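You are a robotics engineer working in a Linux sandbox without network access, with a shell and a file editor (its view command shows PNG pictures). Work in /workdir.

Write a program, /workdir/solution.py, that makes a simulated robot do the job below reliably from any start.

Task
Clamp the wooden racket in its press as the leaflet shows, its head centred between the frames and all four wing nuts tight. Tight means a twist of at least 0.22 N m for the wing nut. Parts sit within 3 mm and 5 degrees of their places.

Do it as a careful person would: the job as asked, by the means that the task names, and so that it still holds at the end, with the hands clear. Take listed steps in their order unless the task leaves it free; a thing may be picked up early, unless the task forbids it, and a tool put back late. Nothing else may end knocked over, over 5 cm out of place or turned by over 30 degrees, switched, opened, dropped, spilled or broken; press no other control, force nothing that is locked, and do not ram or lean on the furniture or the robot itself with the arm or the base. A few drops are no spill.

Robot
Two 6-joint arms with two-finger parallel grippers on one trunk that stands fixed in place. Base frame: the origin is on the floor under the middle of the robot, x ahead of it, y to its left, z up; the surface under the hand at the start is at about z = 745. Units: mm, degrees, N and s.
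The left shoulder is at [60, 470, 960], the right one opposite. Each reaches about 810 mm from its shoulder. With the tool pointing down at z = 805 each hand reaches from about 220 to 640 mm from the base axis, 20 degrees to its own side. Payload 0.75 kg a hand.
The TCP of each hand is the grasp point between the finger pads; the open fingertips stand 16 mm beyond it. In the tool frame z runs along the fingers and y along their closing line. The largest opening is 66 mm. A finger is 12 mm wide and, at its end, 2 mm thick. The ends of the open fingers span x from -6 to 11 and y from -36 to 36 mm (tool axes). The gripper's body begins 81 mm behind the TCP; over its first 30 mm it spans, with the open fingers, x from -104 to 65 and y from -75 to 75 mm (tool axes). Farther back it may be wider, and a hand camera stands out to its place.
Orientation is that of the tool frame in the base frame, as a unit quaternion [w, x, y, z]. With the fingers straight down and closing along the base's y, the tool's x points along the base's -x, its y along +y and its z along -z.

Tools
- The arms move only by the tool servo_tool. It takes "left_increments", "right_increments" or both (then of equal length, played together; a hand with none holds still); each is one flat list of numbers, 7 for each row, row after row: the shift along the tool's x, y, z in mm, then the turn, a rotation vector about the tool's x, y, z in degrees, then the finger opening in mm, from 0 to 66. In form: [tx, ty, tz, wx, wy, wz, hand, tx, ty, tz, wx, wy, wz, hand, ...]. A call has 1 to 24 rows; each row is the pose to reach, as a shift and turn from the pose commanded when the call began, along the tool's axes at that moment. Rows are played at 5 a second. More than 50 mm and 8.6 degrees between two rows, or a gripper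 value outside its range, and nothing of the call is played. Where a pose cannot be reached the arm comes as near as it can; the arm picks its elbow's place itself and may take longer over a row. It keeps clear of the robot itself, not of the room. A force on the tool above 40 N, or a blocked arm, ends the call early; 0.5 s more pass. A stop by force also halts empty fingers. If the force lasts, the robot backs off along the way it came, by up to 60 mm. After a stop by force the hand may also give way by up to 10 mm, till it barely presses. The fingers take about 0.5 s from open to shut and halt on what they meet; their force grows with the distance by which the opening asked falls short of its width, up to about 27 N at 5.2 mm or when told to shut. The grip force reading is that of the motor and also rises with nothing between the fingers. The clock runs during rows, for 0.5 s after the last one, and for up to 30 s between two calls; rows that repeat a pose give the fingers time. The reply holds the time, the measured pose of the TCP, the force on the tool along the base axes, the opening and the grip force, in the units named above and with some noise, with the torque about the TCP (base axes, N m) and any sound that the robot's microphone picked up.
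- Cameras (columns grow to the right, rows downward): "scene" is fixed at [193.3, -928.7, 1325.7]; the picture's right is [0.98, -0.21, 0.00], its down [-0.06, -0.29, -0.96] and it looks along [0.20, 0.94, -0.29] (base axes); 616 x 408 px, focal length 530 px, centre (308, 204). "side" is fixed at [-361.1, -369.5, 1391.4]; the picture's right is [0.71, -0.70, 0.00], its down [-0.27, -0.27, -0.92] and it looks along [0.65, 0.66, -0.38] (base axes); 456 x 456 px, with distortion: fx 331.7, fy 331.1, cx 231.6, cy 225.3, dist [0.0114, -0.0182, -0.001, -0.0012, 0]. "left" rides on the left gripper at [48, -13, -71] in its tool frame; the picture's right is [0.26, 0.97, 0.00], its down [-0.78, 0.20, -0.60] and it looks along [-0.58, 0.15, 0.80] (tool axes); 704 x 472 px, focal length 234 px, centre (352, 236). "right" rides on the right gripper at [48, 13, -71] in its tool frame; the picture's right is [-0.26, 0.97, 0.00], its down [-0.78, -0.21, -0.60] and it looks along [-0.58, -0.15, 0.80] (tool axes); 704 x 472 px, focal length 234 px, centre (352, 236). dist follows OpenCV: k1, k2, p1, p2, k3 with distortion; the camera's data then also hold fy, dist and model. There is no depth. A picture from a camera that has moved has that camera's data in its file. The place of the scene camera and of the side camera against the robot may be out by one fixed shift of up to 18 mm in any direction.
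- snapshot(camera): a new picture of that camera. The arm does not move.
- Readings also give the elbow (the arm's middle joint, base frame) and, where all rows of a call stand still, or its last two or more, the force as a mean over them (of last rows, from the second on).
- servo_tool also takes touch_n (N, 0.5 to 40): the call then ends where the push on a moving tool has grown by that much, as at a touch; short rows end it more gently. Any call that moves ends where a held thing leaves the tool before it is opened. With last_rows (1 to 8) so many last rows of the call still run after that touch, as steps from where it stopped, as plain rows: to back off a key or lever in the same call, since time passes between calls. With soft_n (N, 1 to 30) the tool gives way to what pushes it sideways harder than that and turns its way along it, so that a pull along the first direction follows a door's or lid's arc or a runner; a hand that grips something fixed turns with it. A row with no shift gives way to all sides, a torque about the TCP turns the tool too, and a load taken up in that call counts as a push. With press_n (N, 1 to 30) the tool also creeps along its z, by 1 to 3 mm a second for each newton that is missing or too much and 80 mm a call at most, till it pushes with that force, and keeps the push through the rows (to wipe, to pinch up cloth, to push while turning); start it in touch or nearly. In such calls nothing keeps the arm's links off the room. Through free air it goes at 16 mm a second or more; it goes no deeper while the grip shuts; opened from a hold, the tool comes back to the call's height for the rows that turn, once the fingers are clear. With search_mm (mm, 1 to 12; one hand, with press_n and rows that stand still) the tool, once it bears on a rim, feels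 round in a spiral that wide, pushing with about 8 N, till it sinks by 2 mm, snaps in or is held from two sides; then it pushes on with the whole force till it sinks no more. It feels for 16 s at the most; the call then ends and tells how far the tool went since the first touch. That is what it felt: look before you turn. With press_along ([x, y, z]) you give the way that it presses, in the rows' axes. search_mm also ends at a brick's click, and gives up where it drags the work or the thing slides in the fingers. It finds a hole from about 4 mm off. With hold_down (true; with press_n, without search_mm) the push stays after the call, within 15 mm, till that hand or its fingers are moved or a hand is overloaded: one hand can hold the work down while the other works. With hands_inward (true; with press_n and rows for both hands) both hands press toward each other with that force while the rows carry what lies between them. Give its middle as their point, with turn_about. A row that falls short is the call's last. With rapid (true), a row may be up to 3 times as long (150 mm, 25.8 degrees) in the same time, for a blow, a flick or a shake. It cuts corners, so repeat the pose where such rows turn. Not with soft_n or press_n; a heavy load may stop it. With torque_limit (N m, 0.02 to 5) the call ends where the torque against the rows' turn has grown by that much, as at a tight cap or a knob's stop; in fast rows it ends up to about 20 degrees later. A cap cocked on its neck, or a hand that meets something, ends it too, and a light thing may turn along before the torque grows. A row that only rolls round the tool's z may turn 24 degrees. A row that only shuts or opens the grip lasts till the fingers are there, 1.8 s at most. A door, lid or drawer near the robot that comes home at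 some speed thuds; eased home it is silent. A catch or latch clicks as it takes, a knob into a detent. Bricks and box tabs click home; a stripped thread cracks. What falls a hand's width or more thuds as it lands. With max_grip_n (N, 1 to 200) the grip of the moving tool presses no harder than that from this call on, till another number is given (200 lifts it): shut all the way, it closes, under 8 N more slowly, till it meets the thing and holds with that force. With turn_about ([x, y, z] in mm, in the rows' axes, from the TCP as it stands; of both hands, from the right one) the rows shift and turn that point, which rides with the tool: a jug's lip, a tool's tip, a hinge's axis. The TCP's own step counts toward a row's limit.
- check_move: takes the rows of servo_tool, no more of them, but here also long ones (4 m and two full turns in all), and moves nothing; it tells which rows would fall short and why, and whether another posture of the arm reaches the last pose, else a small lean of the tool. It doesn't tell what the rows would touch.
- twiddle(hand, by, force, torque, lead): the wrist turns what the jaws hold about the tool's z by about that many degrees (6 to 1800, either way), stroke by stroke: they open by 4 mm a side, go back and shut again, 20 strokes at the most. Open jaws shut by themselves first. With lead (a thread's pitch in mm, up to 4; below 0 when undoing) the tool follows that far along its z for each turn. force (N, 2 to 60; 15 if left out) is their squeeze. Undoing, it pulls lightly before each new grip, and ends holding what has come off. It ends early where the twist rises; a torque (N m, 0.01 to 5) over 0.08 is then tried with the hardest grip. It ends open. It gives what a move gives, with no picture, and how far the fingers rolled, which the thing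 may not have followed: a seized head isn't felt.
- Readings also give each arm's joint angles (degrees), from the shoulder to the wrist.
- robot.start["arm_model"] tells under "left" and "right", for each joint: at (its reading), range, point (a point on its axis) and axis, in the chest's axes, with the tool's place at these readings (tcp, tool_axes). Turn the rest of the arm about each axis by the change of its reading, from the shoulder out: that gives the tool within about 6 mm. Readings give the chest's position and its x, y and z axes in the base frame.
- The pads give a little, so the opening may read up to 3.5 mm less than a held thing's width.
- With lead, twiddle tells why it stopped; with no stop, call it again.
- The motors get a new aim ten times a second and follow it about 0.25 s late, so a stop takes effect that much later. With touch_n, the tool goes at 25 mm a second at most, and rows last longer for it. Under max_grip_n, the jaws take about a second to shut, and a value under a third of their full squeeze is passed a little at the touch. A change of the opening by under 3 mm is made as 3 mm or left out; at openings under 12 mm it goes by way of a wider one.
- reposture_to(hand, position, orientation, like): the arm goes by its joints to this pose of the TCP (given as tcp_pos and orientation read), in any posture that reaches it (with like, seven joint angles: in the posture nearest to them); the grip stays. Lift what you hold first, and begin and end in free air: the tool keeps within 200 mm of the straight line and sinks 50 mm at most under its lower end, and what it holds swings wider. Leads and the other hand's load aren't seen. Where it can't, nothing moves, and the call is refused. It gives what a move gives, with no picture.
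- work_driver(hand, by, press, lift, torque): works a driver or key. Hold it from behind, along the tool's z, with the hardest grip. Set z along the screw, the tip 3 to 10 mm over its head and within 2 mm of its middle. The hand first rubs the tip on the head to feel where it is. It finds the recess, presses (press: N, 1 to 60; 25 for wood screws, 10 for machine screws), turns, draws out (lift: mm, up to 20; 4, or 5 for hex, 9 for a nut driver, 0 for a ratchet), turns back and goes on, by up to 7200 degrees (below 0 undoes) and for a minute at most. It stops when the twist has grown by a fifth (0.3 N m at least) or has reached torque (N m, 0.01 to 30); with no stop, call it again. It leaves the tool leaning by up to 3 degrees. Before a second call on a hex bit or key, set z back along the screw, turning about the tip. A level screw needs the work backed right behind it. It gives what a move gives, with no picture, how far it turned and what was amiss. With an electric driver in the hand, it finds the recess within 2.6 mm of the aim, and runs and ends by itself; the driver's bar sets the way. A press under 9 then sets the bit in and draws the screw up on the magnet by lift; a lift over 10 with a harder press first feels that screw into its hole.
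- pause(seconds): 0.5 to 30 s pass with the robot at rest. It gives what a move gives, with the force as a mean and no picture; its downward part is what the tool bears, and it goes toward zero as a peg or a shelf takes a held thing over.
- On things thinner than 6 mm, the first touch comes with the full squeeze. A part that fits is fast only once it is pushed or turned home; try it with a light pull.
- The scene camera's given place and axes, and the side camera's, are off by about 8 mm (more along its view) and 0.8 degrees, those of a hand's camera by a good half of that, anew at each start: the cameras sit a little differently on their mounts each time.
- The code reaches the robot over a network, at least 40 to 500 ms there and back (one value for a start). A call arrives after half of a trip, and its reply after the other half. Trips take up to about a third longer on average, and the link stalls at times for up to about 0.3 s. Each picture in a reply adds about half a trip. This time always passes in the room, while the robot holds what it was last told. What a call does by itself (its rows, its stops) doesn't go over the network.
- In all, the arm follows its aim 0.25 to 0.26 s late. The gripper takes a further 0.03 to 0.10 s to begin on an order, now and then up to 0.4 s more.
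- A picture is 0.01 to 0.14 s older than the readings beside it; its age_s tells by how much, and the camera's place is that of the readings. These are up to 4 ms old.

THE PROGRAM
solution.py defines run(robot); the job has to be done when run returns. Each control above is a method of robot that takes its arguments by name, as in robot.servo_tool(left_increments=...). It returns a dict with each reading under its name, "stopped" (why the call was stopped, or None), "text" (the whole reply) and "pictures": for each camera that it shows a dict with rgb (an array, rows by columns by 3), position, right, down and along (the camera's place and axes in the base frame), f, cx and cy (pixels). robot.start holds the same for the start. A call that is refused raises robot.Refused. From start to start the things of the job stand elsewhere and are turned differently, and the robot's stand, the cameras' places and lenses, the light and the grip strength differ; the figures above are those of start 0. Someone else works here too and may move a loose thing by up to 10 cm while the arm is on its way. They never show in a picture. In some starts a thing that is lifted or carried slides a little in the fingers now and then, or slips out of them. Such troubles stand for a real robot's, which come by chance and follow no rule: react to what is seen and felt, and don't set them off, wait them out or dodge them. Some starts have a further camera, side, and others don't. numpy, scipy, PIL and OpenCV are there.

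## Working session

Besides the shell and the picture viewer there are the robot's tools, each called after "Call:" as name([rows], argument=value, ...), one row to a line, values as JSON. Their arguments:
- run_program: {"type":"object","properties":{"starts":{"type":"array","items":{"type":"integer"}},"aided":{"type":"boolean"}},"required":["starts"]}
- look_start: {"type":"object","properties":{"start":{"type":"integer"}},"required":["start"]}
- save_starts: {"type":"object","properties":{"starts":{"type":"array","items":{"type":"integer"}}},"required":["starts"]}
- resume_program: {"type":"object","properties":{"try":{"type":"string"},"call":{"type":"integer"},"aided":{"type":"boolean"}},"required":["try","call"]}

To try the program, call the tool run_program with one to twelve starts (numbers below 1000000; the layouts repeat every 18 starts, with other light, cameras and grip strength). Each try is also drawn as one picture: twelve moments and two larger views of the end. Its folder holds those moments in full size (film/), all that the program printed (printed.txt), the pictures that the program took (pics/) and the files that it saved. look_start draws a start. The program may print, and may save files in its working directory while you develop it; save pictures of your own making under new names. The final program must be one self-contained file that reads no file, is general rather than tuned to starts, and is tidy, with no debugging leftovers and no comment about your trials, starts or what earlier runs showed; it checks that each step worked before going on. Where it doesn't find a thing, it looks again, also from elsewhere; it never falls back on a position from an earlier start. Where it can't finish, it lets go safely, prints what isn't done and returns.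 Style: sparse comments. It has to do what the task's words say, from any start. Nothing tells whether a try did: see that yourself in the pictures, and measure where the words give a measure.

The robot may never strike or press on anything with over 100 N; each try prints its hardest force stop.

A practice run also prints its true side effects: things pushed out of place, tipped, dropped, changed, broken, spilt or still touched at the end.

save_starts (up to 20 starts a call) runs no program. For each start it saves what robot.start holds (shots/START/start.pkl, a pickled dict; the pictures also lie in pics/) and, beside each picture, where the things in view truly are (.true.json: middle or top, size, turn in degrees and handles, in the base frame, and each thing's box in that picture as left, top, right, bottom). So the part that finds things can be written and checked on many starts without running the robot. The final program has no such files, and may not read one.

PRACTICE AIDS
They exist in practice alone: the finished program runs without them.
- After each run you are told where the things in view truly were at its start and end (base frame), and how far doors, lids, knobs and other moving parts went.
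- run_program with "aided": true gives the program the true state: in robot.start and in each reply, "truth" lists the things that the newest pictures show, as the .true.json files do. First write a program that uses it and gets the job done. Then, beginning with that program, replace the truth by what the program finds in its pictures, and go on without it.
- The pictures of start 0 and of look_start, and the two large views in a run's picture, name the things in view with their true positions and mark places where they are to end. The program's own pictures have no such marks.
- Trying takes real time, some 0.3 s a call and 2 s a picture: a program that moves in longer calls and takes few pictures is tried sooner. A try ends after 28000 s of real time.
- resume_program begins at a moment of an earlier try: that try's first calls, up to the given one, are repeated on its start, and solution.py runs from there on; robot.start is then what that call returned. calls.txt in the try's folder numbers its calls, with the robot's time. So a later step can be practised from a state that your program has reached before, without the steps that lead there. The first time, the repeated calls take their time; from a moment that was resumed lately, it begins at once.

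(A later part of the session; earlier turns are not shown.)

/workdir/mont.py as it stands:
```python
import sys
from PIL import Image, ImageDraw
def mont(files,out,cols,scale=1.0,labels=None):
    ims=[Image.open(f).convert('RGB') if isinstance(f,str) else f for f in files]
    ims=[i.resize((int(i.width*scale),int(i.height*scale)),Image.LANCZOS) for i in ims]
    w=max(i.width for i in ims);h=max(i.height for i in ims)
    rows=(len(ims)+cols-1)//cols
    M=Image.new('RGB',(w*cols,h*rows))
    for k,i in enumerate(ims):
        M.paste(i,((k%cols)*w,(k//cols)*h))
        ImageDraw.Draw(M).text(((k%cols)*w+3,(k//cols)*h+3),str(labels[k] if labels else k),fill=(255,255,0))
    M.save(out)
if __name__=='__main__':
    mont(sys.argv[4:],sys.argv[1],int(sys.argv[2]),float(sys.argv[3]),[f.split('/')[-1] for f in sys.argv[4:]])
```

View /workdir/v/a.png

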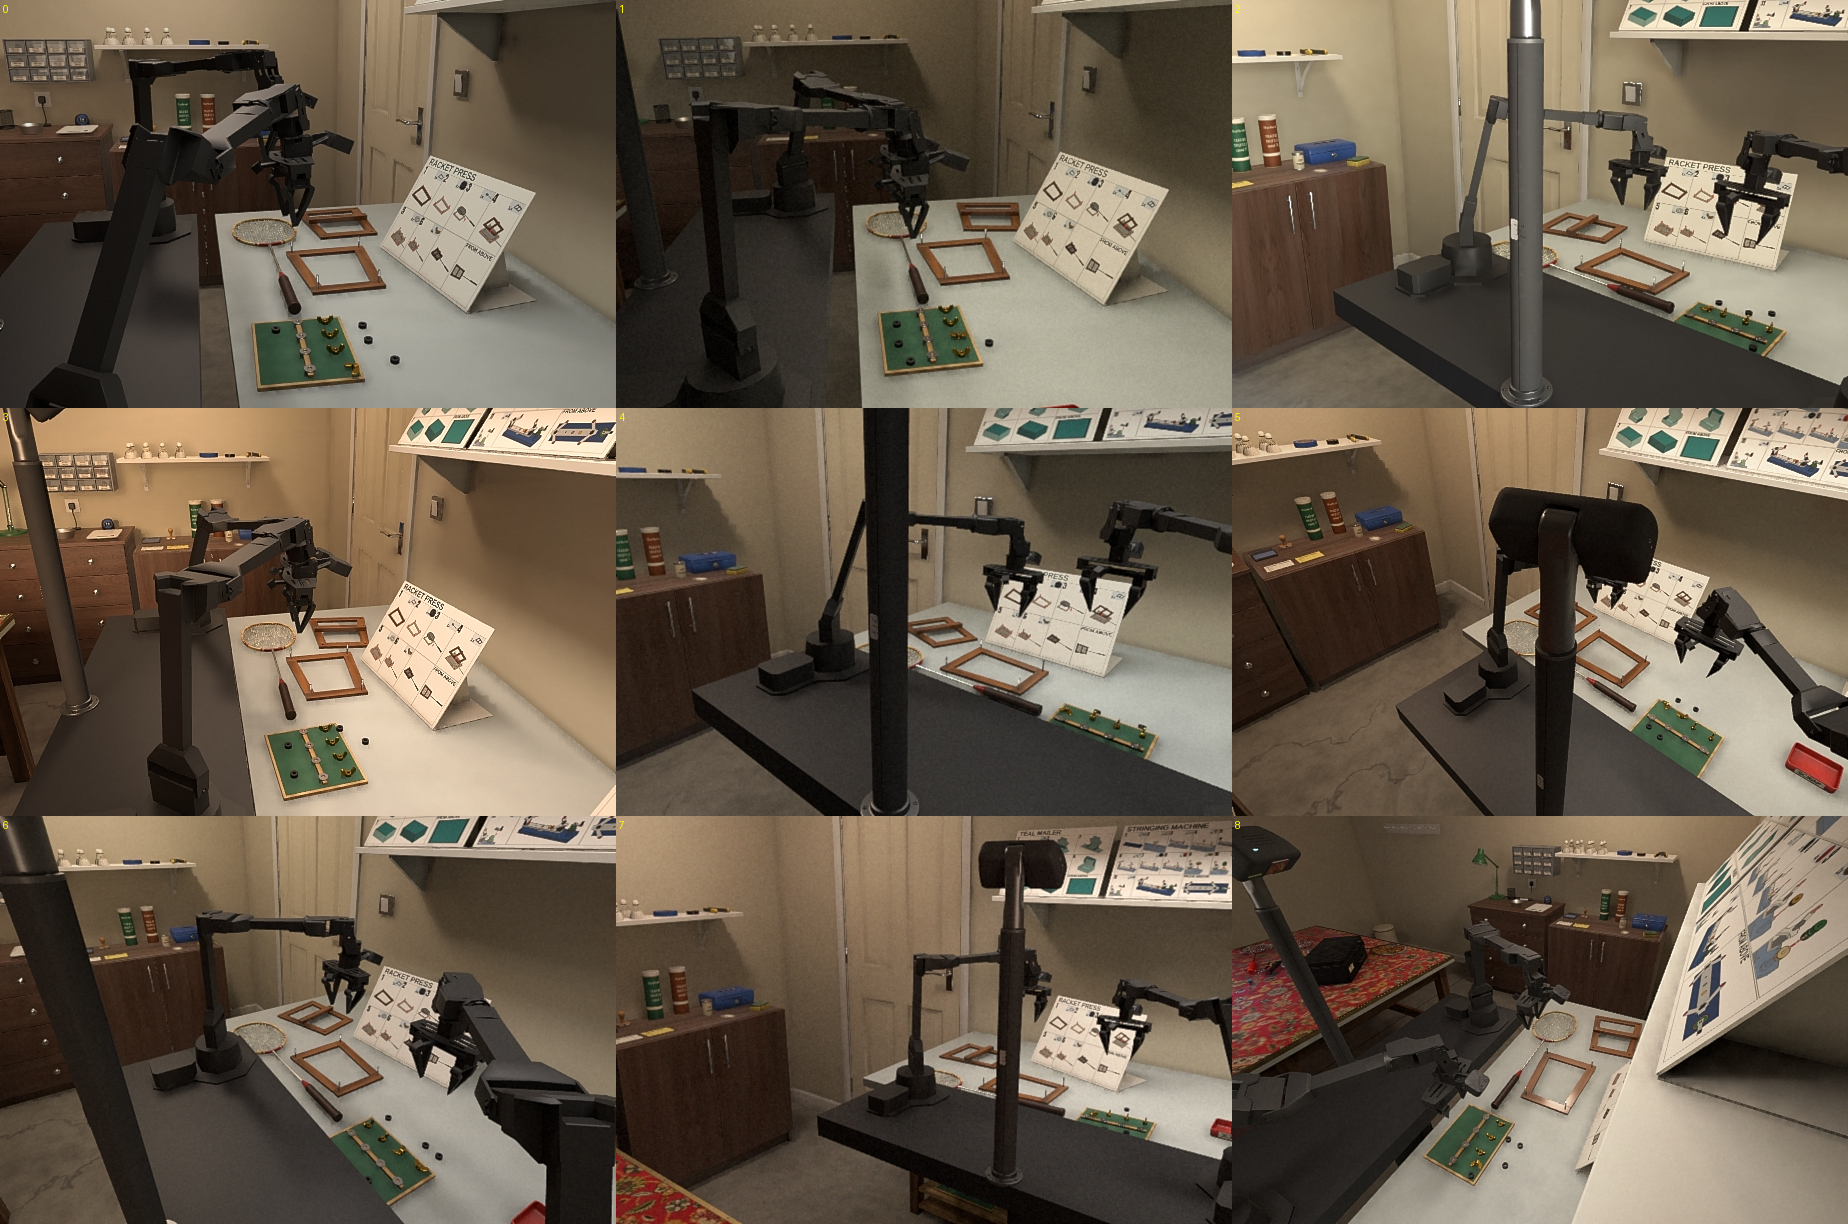

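View /workdir/v/b.png

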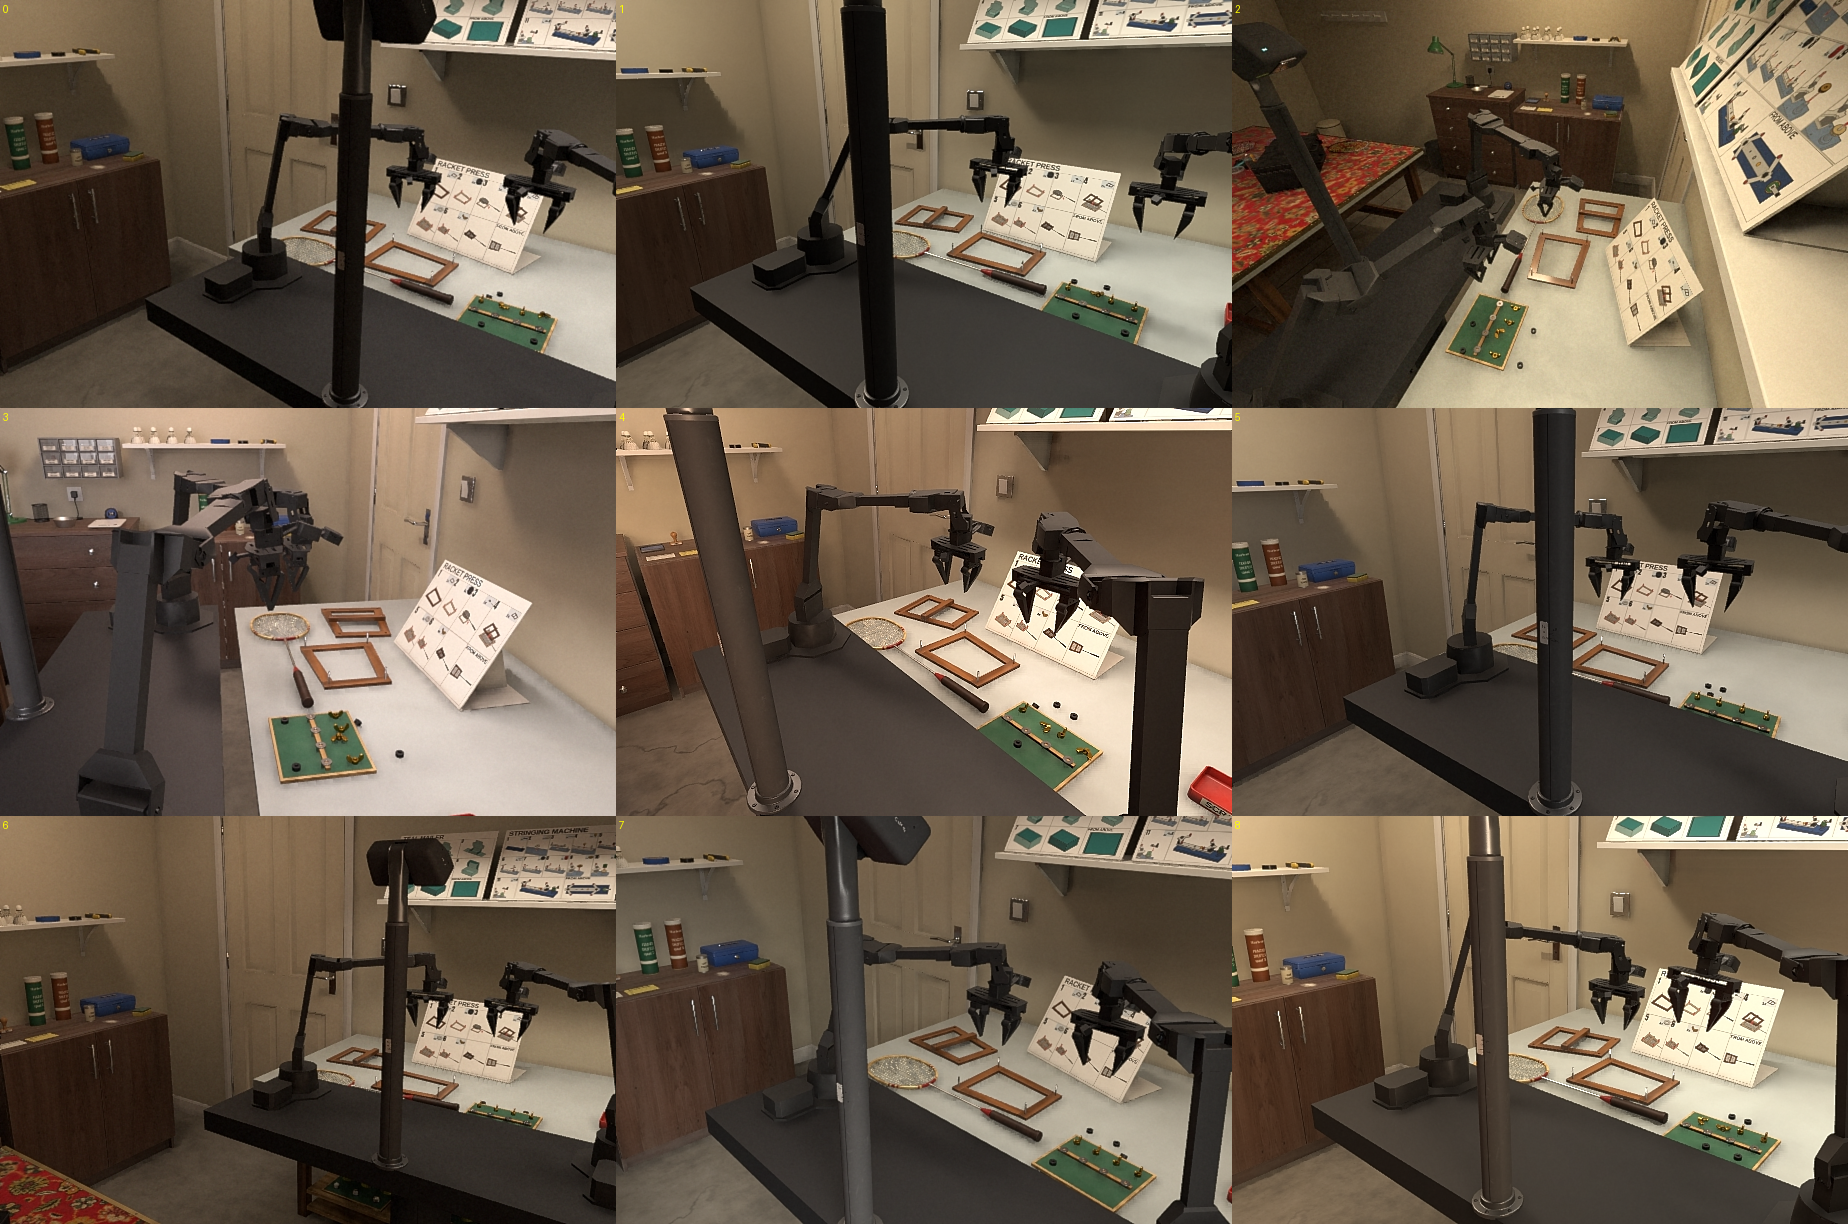

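```bash
cd /workdir; python3 -c "
from PIL import Image
from mont import mont
a=Image.open('shots/0/pics/000_left.png').crop((190,260,430,440)).rotate(180).resize((960,720),Image.LANCZOS)
b=Image.open('shots/13/pics/000_scene.png').crop((380,130,560,290)).resize((810,720),Image.LANCZOS)
mont([a,b],'v/a.png',2)
"
```

```text
(no output)
```

View /workdir/v/a.png

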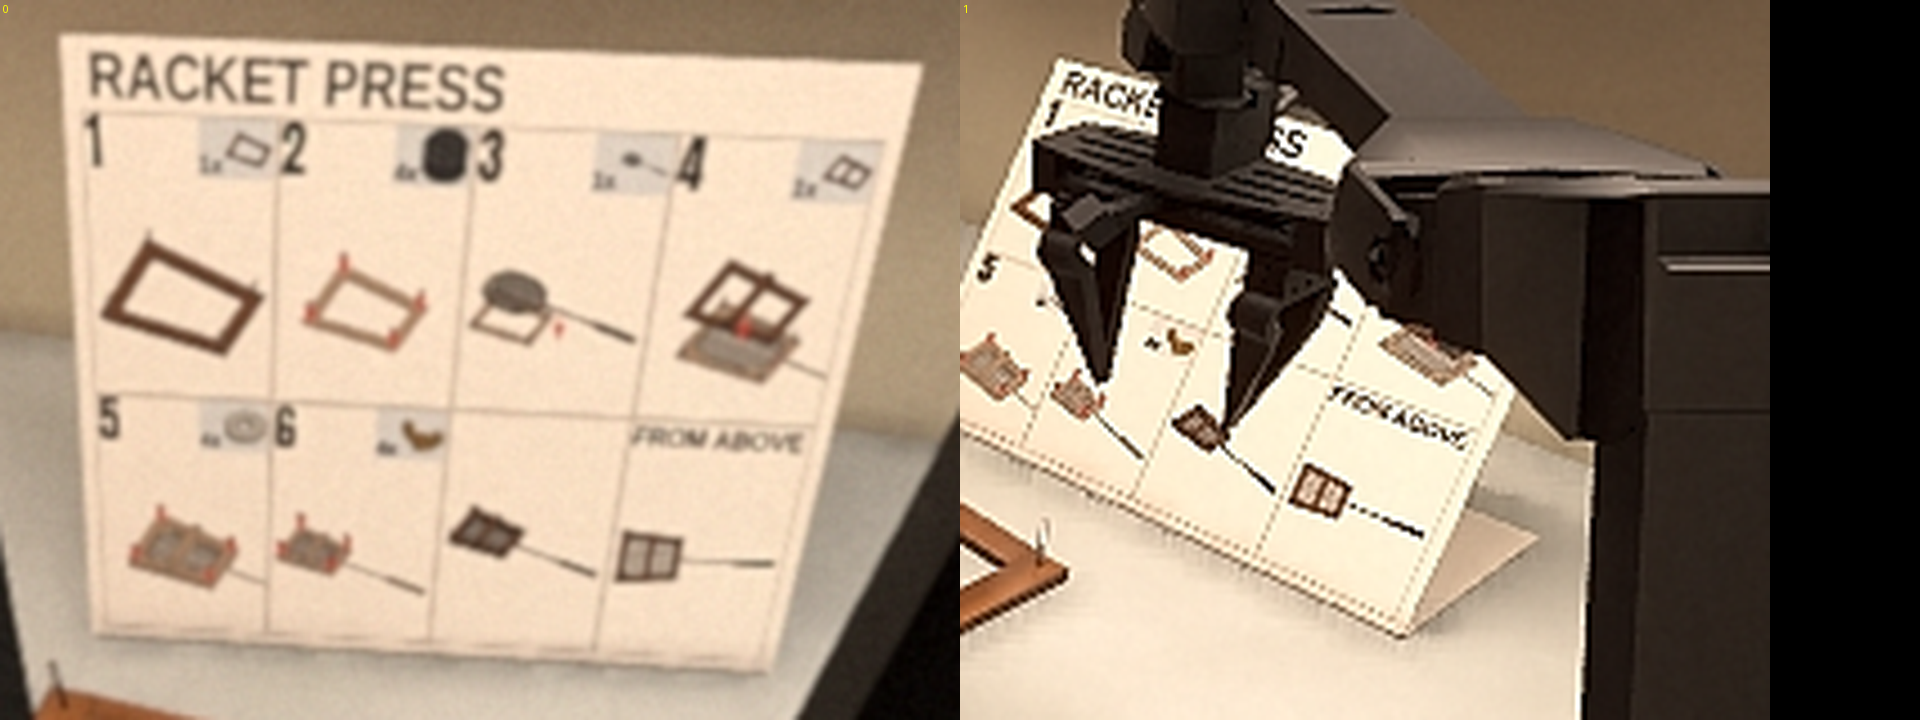

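```bash
cd /workdir; cat > x0.py <<'E'
import numpy as np, time, pickle
from scipy.spatial.transform import Rotation as Rot
np.set_printoptions(precision=2,suppress=True,linewidth=200)
DOWN=np.diag([-1.,1,-1])
def Rz(d): return Rot.from_euler('z',d,degrees=True).as_matrix()
def Ry(d): return Rot.from_euler('y',d,degrees=True).as_matrix()
def Rx(d): return Rot.from_euler('x',d,degrees=True).as_matrix()
def rv(R): return Rot.from_matrix(R).as_rotvec(degrees=True)
def mat(v): return Rot.from_rotvec(v,degrees=True).as_matrix()
LOG=[]
class Arm:
    def __init__(s,robot,side):
        s.robot=robot; s.side=side; s.take(robot.start); s.open=66
    def take(s,r):
        s.r=r
        s.p=np.array(r[s.side+'_tcp_pos'],float); q=r[s.side+'_orientation']
        s.R=Rot.from_quat([q[1],q[2],q[3],q[0]]).as_matrix()
        s.q=np.array(r[s.side+'_joint angles'])
    def rows(s,rows,**k):
        t=time.time()
        r=s.robot.servo_tool(**{s.side+'_increments':[float(x) for row in rows for x in row]},**k)
        s.take(r); s.dt=time.time()-t
        LOG.append(dict(side=s.side,rows=np.array(rows),k=k,r={a:b for a,b in r.items() if a!='pictures'}))
        return r
    def go(s,p,R=None,step=30,hold=1,**k):
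        R=s.R if R is None else R
        d=s.R.T@(np.array(p)-s.p); w=rv(s.R.T@R)
        n=int(max(1,np.ceil(np.linalg.norm(d)/step),np.ceil(np.linalg.norm(w)/7)))
        if n>22:
            s.go(s.p+(np.array(p)-s.p)/2,s.R@mat(w/2),step,0); return s.go(p,R,step,hold)
        rows=[[*(d*i/n),*(w*i/n),s.open] for i in range(1,n+1)]
        return s.rows(rows+[rows[-1]]*hold,**k)
    def snap(s,name):
        r=s.robot.snapshot(camera=s.side); s.take(r)
        LOG.append(dict(side=s.side,name=name,pic=r['pictures'][s.side],r={a:b for a,b in r.items() if a!='pictures'}))
        return r['pictures'][s.side]
def save(): pickle.dump(LOG,open('log.pkl','wb'))
E
cat x0.py > solution.py; cat >> solution.py <<'E'
def run(robot):
    print(dir(robot))
    T={}
    for t in robot.start['truth']: T.setdefault(t['name'],[]).append(np.array(t['centre']))
    L=Arm(robot,'left'); Rr=Arm(robot,'right')
    F=T['studded press frame'][0]
    def visit(A,p,R,name):
        r=A.go(p,R); print(name,list(r['pictures']),A.dt,r['stopped'],A.p-p,rv(A.R@R.T))
        r=A.go(p,R); print('   ',A.p-p,rv(A.R@R.T),A.q)
        t=time.time();A.snap(name);print(time.time()-t)
        return r
    r=visit(L,[F[0]-60,F[1],960],DOWN,'frame_hi'); print(r['text'])
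    visit(L,[F[0]-93,F[1]-113,830],DOWN,'stud')
    visit(L,[F[0]-120,F[1]-113,785],DOWN,'stud2')
    visit(L,[F[0]-100,F[1],900],DOWN,'fr')
    visit(L,[F[0]+130,F[1],950],Ry(-25)@DOWN,'leaf')
    P=T['top press frame'][0]
    visit(L,[P[0]-100,P[1]-30,920],DOWN,'top')
    visit(L,[P[0]-110,P[1]-110,810],DOWN,'top2')
    K=T['wooden racket'][0]
    visit(L,[K[0]-20,K[1]+200,900],DOWN,'head')
    visit(L,[K[0]-20,K[1]+50,820],DOWN,'shaft')
    visit(L,[K[0]-20,K[1],1000],DOWN,'racket')
    B=T['fittings board'][0]
    visit(Rr,[B[0]-10,B[1]-20,900],DOWN,'board')
    for n,i in (('steel washer',3),('wing nut',3),('wing nut',2),('black spacer',3)):
        P=sorted(T[n],key=lambda p:-p[1])[i]
        visit(Rr,[P[0],P[1],830],DOWN,n+'_up')
        visit(Rr,[P[0],P[1],800],DOWN,n)
    save()
E
```

```text
(no output)
```

Call:
run_program(starts=[0], aided=true)

```text
start 0: the program crashed; ended at 3 s after 3 calls; force stops 0; side effects: none; picture: runs/002_start0/film.png
truly, at the start (base frame, mm): studded press frame middle [531.0, 320.0, 768.0], turned -90.0 degrees; wooden racket middle [381.0, 436.0, 756.0], turned -90.0 degrees; top press frame middle [630.0, 680.0, 759.0], turned -89.0 degrees; black spacer middle [511.0, 23.0, 750.0], turned -54.0 degrees; steel washer middle [376.0, 42.0, 763.0], turned 87.0 degrees; black spacer middle [328.0, 27.0, 759.0], turned 45.0 degrees; steel washer middle [372.0, -14.0, 763.0], turned 87.0 degrees; black spacer middle [505.0, -34.0, 750.0], turned -88.0 degrees; steel washer middle [369.0, -69.0, 763.0], turned 87.0 degrees; black spacer middle [532.0, -111.0, 750.0], turned -14.0 degrees; steel washer middle [366.0, -125.0, 763.0], turned 87.0 degrees; wing nut middle [433.0, 39.0, 764.0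], turned 177.0 degrees; wing nut middle [430.0, -17.0, 764.0], turned 177.0 degrees; wing nut middle [427.0, -73.0, 764.0], turned 177.0 degrees; wing nut middle [443.0, -137.0, 761.0], turned -76.0 degrees; fittings board middle [371.0, -41.0, 753.0], turned -93.0 degrees
truly, at the end (base frame, mm): studded press frame middle [531.0, 320.0, 768.0], turned -90.0 degrees; wooden racket middle [381.0, 436.0, 756.0], turned -90.0 degrees; top press frame middle [630.0, 680.0, 759.0], turned -89.0 degrees; black spacer middle [511.0, 23.0, 750.0], turned -54.0 degrees; steel washer middle [376.0, 42.0, 763.0], turned 87.0 degrees; black spacer middle [328.0, 27.0, 759.0], turned 45.0 degrees; steel washer middle [372.0, -14.0, 763.0], turned 87.0 degrees; black spacer middle [505.0, -34.0, 750.0], turned -88.0 degrees; steel washer middle [369.0, -69.0, 763.0], turned 87.0 degrees; black spacer middle [532.0, -111.0, 750.0], turned -14.0 degrees; steel washer middle [366.0, -125.0, 763.0], turned 87.0 degrees; wing nut middle [433.0, 39.0, 764.0], turned 177.0 degrees; wing nut middle [430.0, -17.0, 764.0], turned 177.0 degrees; wing nut middle [427.0, -73.0, 764.0], turned 177.0 degrees; wing nut middle [443.0, -137.0, 761.0], turned -76.0 degrees; fittings board middle [371.0, -41.0, 753.0], turned -93.0 degrees
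['Refused', '__class__', '__delattr__', '__dict__', '__dir__', '__doc__', '__eq__', '__firstlineno__', '__format__', '__ge__', '__getattr__', '__getattribute__', '__getstate__', '__gt__', '__hash__', '__init__', '__init_subclass__', '__le__', '__lt__', '__module__', '__ne__', '__new__', '__reduce__', '__reduce_ex__', '__repr__', '__setattr__', '__sizeof__', '__static_attributes__', '__str__', '__subclasshook__', '__weakref__', '_answer', '_n', 'start']
frame_hi [] 0.9691414833068848 None [-3.9  2.   0.6] [0.   0.46 0.23]
    [ 1.5 -0.3 -0.1] [-0.23  0.23 -0.23] [19.9 17.6  0.  85.6  0.3 77.  19.5]
Traceback (most recent call last):
  File "solution.py", line 49, in run
    r=visit(L,[F[0]-60,F[1],960],DOWN,'frame_hi'); print(r['text'])
  File "solution.py", line 47, in visit
    t=time.time();A.snap(name);print(time.time()-t)
                  ~~~~~~^^^^^^
  File "solution.py", line 34, in snap
    r=s.robot.snapshot(camera=s.side); s.take(r)
                                       ~~~~~~^^^
  File "solution.py", line 16, in take
    s.p=np.array(r[s.side+'_tcp_pos'],float); q=r[s.side+'_orientation']
                 ~^^^^^^^^^^^^^^^^^^^
KeyError: 'left_tcp_pos'
```

```bash
cd /workdir; python3 - <<'E'
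for f in ('x0.py','solution.py'):
    s=open(f).read()
    s=s.replace("r=s.robot.snapshot(camera=s.side); s.take(r)","r=s.robot.snapshot(camera=s.side)").replace("pic=r['pictures'][s.side],r={a:b for a,b in r.items() if a!='pictures'}","pic=r['pictures'][s.side],r={a:b for a,b in s.r.items() if a!='pictures'},text=r['text']").replace("    print(dir(robot))\n","")
    open(f,'w').write(s)
E
```

```text
(no output)
```

Call:
run_program(starts=[0], aided=true)

```text
start 0: the program ran to its end; ended at 54 s after 57 calls; force stops 0; side effects: none; picture: runs/003_start0/film.png
truly, at the start (base frame, mm): studded press frame middle [531.0, 320.0, 768.0], turned -90.0 degrees; wooden racket middle [381.0, 436.0, 756.0], turned -90.0 degrees; top press frame middle [630.0, 680.0, 759.0], turned -89.0 degrees; black spacer middle [511.0, 23.0, 750.0], turned -54.0 degrees; steel washer middle [376.0, 42.0, 763.0], turned 87.0 degrees; black spacer middle [328.0, 27.0, 759.0], turned 45.0 degrees; steel washer middle [372.0, -14.0, 763.0], turned 87.0 degrees; black spacer middle [505.0, -34.0, 750.0], turned -88.0 degrees; steel washer middle [369.0, -69.0, 763.0], turned 87.0 degrees; black spacer middle [532.0, -111.0, 750.0], turned -14.0 degrees; steel washer middle [366.0, -125.0, 763.0], turned 87.0 degrees; wing nut middle [433.0, 39.0, 764.0], turned 177.0 degrees; wing nut middle [430.0, -17.0, 764.0], turned 177.0 degrees; wing nut middle [427.0, -73.0, 764.0], turned 177.0 degrees; wing nut middle [443.0, -137.0, 761.0], turned -76.0 degrees; fittings board middle [371.0, -41.0, 753.0], turned -93.0 degrees
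truly, at the end (base frame, mm): studded press frame middle [531.0, 320.0, 768.0], turned -90.0 degrees; wooden racket middle [381.0, 436.0, 756.0], turned -90.0 degrees; top press frame middle [630.0, 680.0, 759.0], turned -89.0 degrees; black spacer middle [511.0, 23.0, 750.0], turned -54.0 degrees; steel washer middle [376.0, 42.0, 763.0], turned 87.0 degrees; black spacer middle [328.0, 27.0, 759.0], turned 45.0 degrees; steel washer middle [372.0, -14.0, 763.0], turned 87.0 degrees; black spacer middle [505.0, -34.0, 750.0], turned -88.0 degrees; steel washer middle [369.0, -69.0, 763.0], turned 87.0 degrees; black spacer middle [532.0, -111.0, 750.0], turned -14.0 degrees; steel washer middle [366.0, -125.0, 763.0], turned 87.0 degrees; wing nut middle [433.0, 39.0, 764.0], turned 177.0 degrees; wing nut middle [430.0, -17.0, 764.0], turned 177.0 degrees; wing nut middle [427.0, -73.0, 764.0], turned 177.0 degrees; wing nut middle [443.0, -137.0, 761.0], turned -76.0 degrees; fittings board middle [371.0, -41.0, 753.0], turned -93.0 degrees
2 -0.77  0.07]
    [2.6 1.4 4.6] [-0.05 -0.54  0.22] [16.  40.1  0.  53.  -7.7 62.5 18.2]
0.5575058460235596
top [] 1.1481237411499023 None [-1.1 -2.2 -2.1] [-0.57  0.11  0.11]
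    [0.4 0.3 0. ] [-0.11  0.34  0.11] [-21.   32.5   0.   69.3   0.   78.5 -20.9]
0.6703376770019531
top2 [] 0.7425780296325684 None [1.8 0.9 1. ] [ 0.46 -0.69 -0.34]
    [-1.7 -1.  -2.7] [-0.11  0.34 -0.34] [-12.2  34.7   0.   88.7   0.   56.9 -12.6]
0.5812430381774902
head [] 0.83233642578125 None [ 2.5  0.5 -3.3] [-0.34  0.46  0.34]
    [-1.2 -0.5  0.6] [-0.23  0.    0.23] [-29.    4.9   0.  115.9   0.2  59.4 -28.9]
0.5568745136260986
shaft [] 0.7297234535217285 None [2.4 3.2 5.9] [ 0.57 -0.8  -0.34]
    [-0.1  0.1 -0.3] [ 0.23 -0.46  0.57] [ -2.9   8.8   0.  130.6  -0.3  40.3  -2.2]
0.60257887840271
racket [] 0.8449115753173828 None [-1.9 -0.8 -8.6] [ 0.23  1.26 -0.34]
    [ 0.6 -1.2 -0.5] [ 0.    0.57 -0.34] [  6.6  -8.9   0.  111.6   0.1  77.7   6.2]
0.5115272998809814
board [] 0.6570944786071777 None [0.5 3.3 7.2] [ 0.46 -0.34  0.  ]
    [-0.2 -1.4 -1.2] [0.   0.11 0.11] [53.6 34.   0.  70.9  0.1 75.2 53.5]
0.5514349937438965
steel washer_up [] 0.5757367610931396 None [ -2.1  -2.3 -11.9] [-1.15  1.15  0.  ]
    [-0.6 -0.9  1. ] [ 0.11 -0.34 -0.11] [48.4 30.6  0.  91.  -0.1 58.1 48.5]
0.4688849449157715
steel washer [] 0.6312723159790039 None [ 2.4  3.1 12. ] [ 1.15 -1.03  0.  ]
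    [-1.4 -1.2 -2.1] [-0.34  0.46  0.  ] [48.4 34.4  0.  91.7  0.2 54.4 48.3]
0.5057663917541504
wing nut_up [] 0.5599498748779297 None [-1.4 -0.6 -2.6] [ 0.23 -0.11 -0.23]
    [0.3 1.1 0.7] [-0.11  0.11  0.23] [41.  39.2  0.  75.2  0.1 65.7 40.8]
0.6769275665283203
wing nut [] 0.4405074119567871 None [2.2 2.4 2.6] [ 0.23 -0.23 -0.11]
    [-0.6  0.  -2.3] [0.11 0.   0.  ] [41.  42.   0.  77.2  0.1 60.8 41. ]
0.5107595920562744
wing nut_up [] 0.5732171535491943 None [-1.5 -3.7  1. ] [-0.23  0.11  0.11]
    [ 0.9 -0.4 -1. ] [-0.23  0.11 -0.11] [47.1 46.1  0.  62.6  0.  71.5 47.2]
0.5448048114776611
wing nut [] 0.4088706970214844 None [1.9 2.8 0.3] [ 0.23 -0.23 -0.11]
    [-1.2 -0.4 -4.9] [-0.23  0.23  0.11] [47.3 48.8  0.  64.4  0.  67.2 47.1]
0.5189025402069092
black spacer_up [] 0.6510767936706543 None [-1.4 -2.4  2.8] [-0.23  0.34 -0.23]
    [ 0.7 -0.2  0.6] [ 0.34 -0.11  0.11] [37.1 62.2  0.  30.9  0.2 86.6 37. ]
0.6041285991668701
black spacer [] 0.5136401653289795 None [1.6 1.3 5.9] [ 0.57 -0.34  0.  ]
    [-1.1 -0.2 -4.3] [-0.46  0.46 -0.11] [37.3 65.   0.  32.1 -0.1 83.6 37.4]
0.5321848392486572
```

```bash
cd /workdir; ls runs/003_start0 runs/003_start0/pics | head -30; head -32 runs/003_start0/printed.txt; head -5 runs/003_start0/calls.txt; python3 - <<'E'
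import pickle
from PIL import Image
from mont import mont
L=[e for e in pickle.load(open('runs/003_start0/log.pkl','rb')) if 'pic' in e]
print(L[0]['text'])
mont([Image.fromarray(e['pic']['rgb']) for e in L[:6]],'v/a.png',3,0.95,[e['name'] for e in L])
mont([Image.fromarray(e['pic']['rgb']) for e in L[6:10]+L[10:12]],'v/b.png',3,0.95,[e['name'] for e in L[6:]])
mont([Image.fromarray(e['pic']['rgb']).crop((200,60,540,280)) for e in L[12:]],'v/c.png',3,2,[e['name'] for e in L[12:]])
E
```

```text
runs/003_start0:
calls.txt
film
film.png
log.pkl
pics
printed.txt
solution.py

runs/003_start0/pics:
000_left.json
000_left.png
000_right.json
000_right.png
000_scene.json
000_scene.png
000_side.json
000_side.png
003_left.json
003_left.png
007_left.json
007_left.png
010_left.json
010_left.png
014_left.json
014_left.png
017_left.json
017_left.png
021_left.json
021_left.png
frame_hi [] 0.9149515628814697 None [-3.9  2.   0.6] [0.   0.46 0.23]
    [ 1.5 -0.3 -0.1] [-0.23  0.23 -0.23] [19.9 17.6  0.  85.6  0.3 77.  19.5]
0.591921329498291
clock: 3.2
left_tcp_pos: [472.5, 319.7, 959.9]
left_orientation: [-0.002, 0.002, 1.0, -0.002]
left_force: [-4.0, 0.9, -0.3]
left_ft_torque: [0.06, 0.07, 0.01]
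left_opening: 66.0
left_grasp_force: 0.0
left_joint angles: [19.9, 17.6, 0.0, 85.6, 0.3, 77.0, 19.5]
left_elbow: [199.0, 420.2, 1227.9]
right_tcp_pos: [347.6, -59.6, 1036.9]
right_orientation: [-0.006, -0.002, 1.0, -0.008]
right_force: [-2.3, -2.9, -1.4]
right_ft_torque: [0.06, -0.06, -0.01]
right_opening: 66.0
right_grasp_force: 0.0
right_joint angles: [55.0, 32.2, 0.0, 47.4, 0.0, 101.6, 54.8]
right_elbow: [180.1, -298.0, 1181.9]
left joints allow a turn about the tool's z of: [190.0, -150.0]
chest position: [0.0, 0.1, 960.2]
chest axes: [[1.0, 0.0, 0.0], [0.0, 1.0, 0.0], [0.0, 0.0, 1.0]]
stud [] 0.7697339057922363 None [ 3.7 -2.8 -0.1] [ 0.34 -0.34 -0.11]
    [ 1.  -1.3 -4.3] [ 0.    0.11 -0.11] [34.9 31.6  0.  90.4  0.1 58.1 34.7]
0.5430319309234619
stud2 [] 0.46962499618530273 None [ 2.4 -0.4  7.1] [-0.46 -0.69  0.11]
    [-0.4  1.7 -1.6] [0.   0.11 0.11] [36.7 32.6  0.  98.6  0.1 48.9 36.8]
0.538144588470459
fr [] 0.7663538455963135 None [-4.8 -0.1 -8.8] [ 0.46  1.15 -0.11]
    [-2.  -0.1 -1.9] [ 0.11  0.34 -0.11] [ 22.1  14.6   0.  102.7   0.   63.1  22. ]
0.5253193378448486
1 2.2 s servo_tool
2 3.2 s servo_tool
3 3.2 s snapshot
4 5.2 s servo_tool
5 6.2 s servo_tool
taken
```

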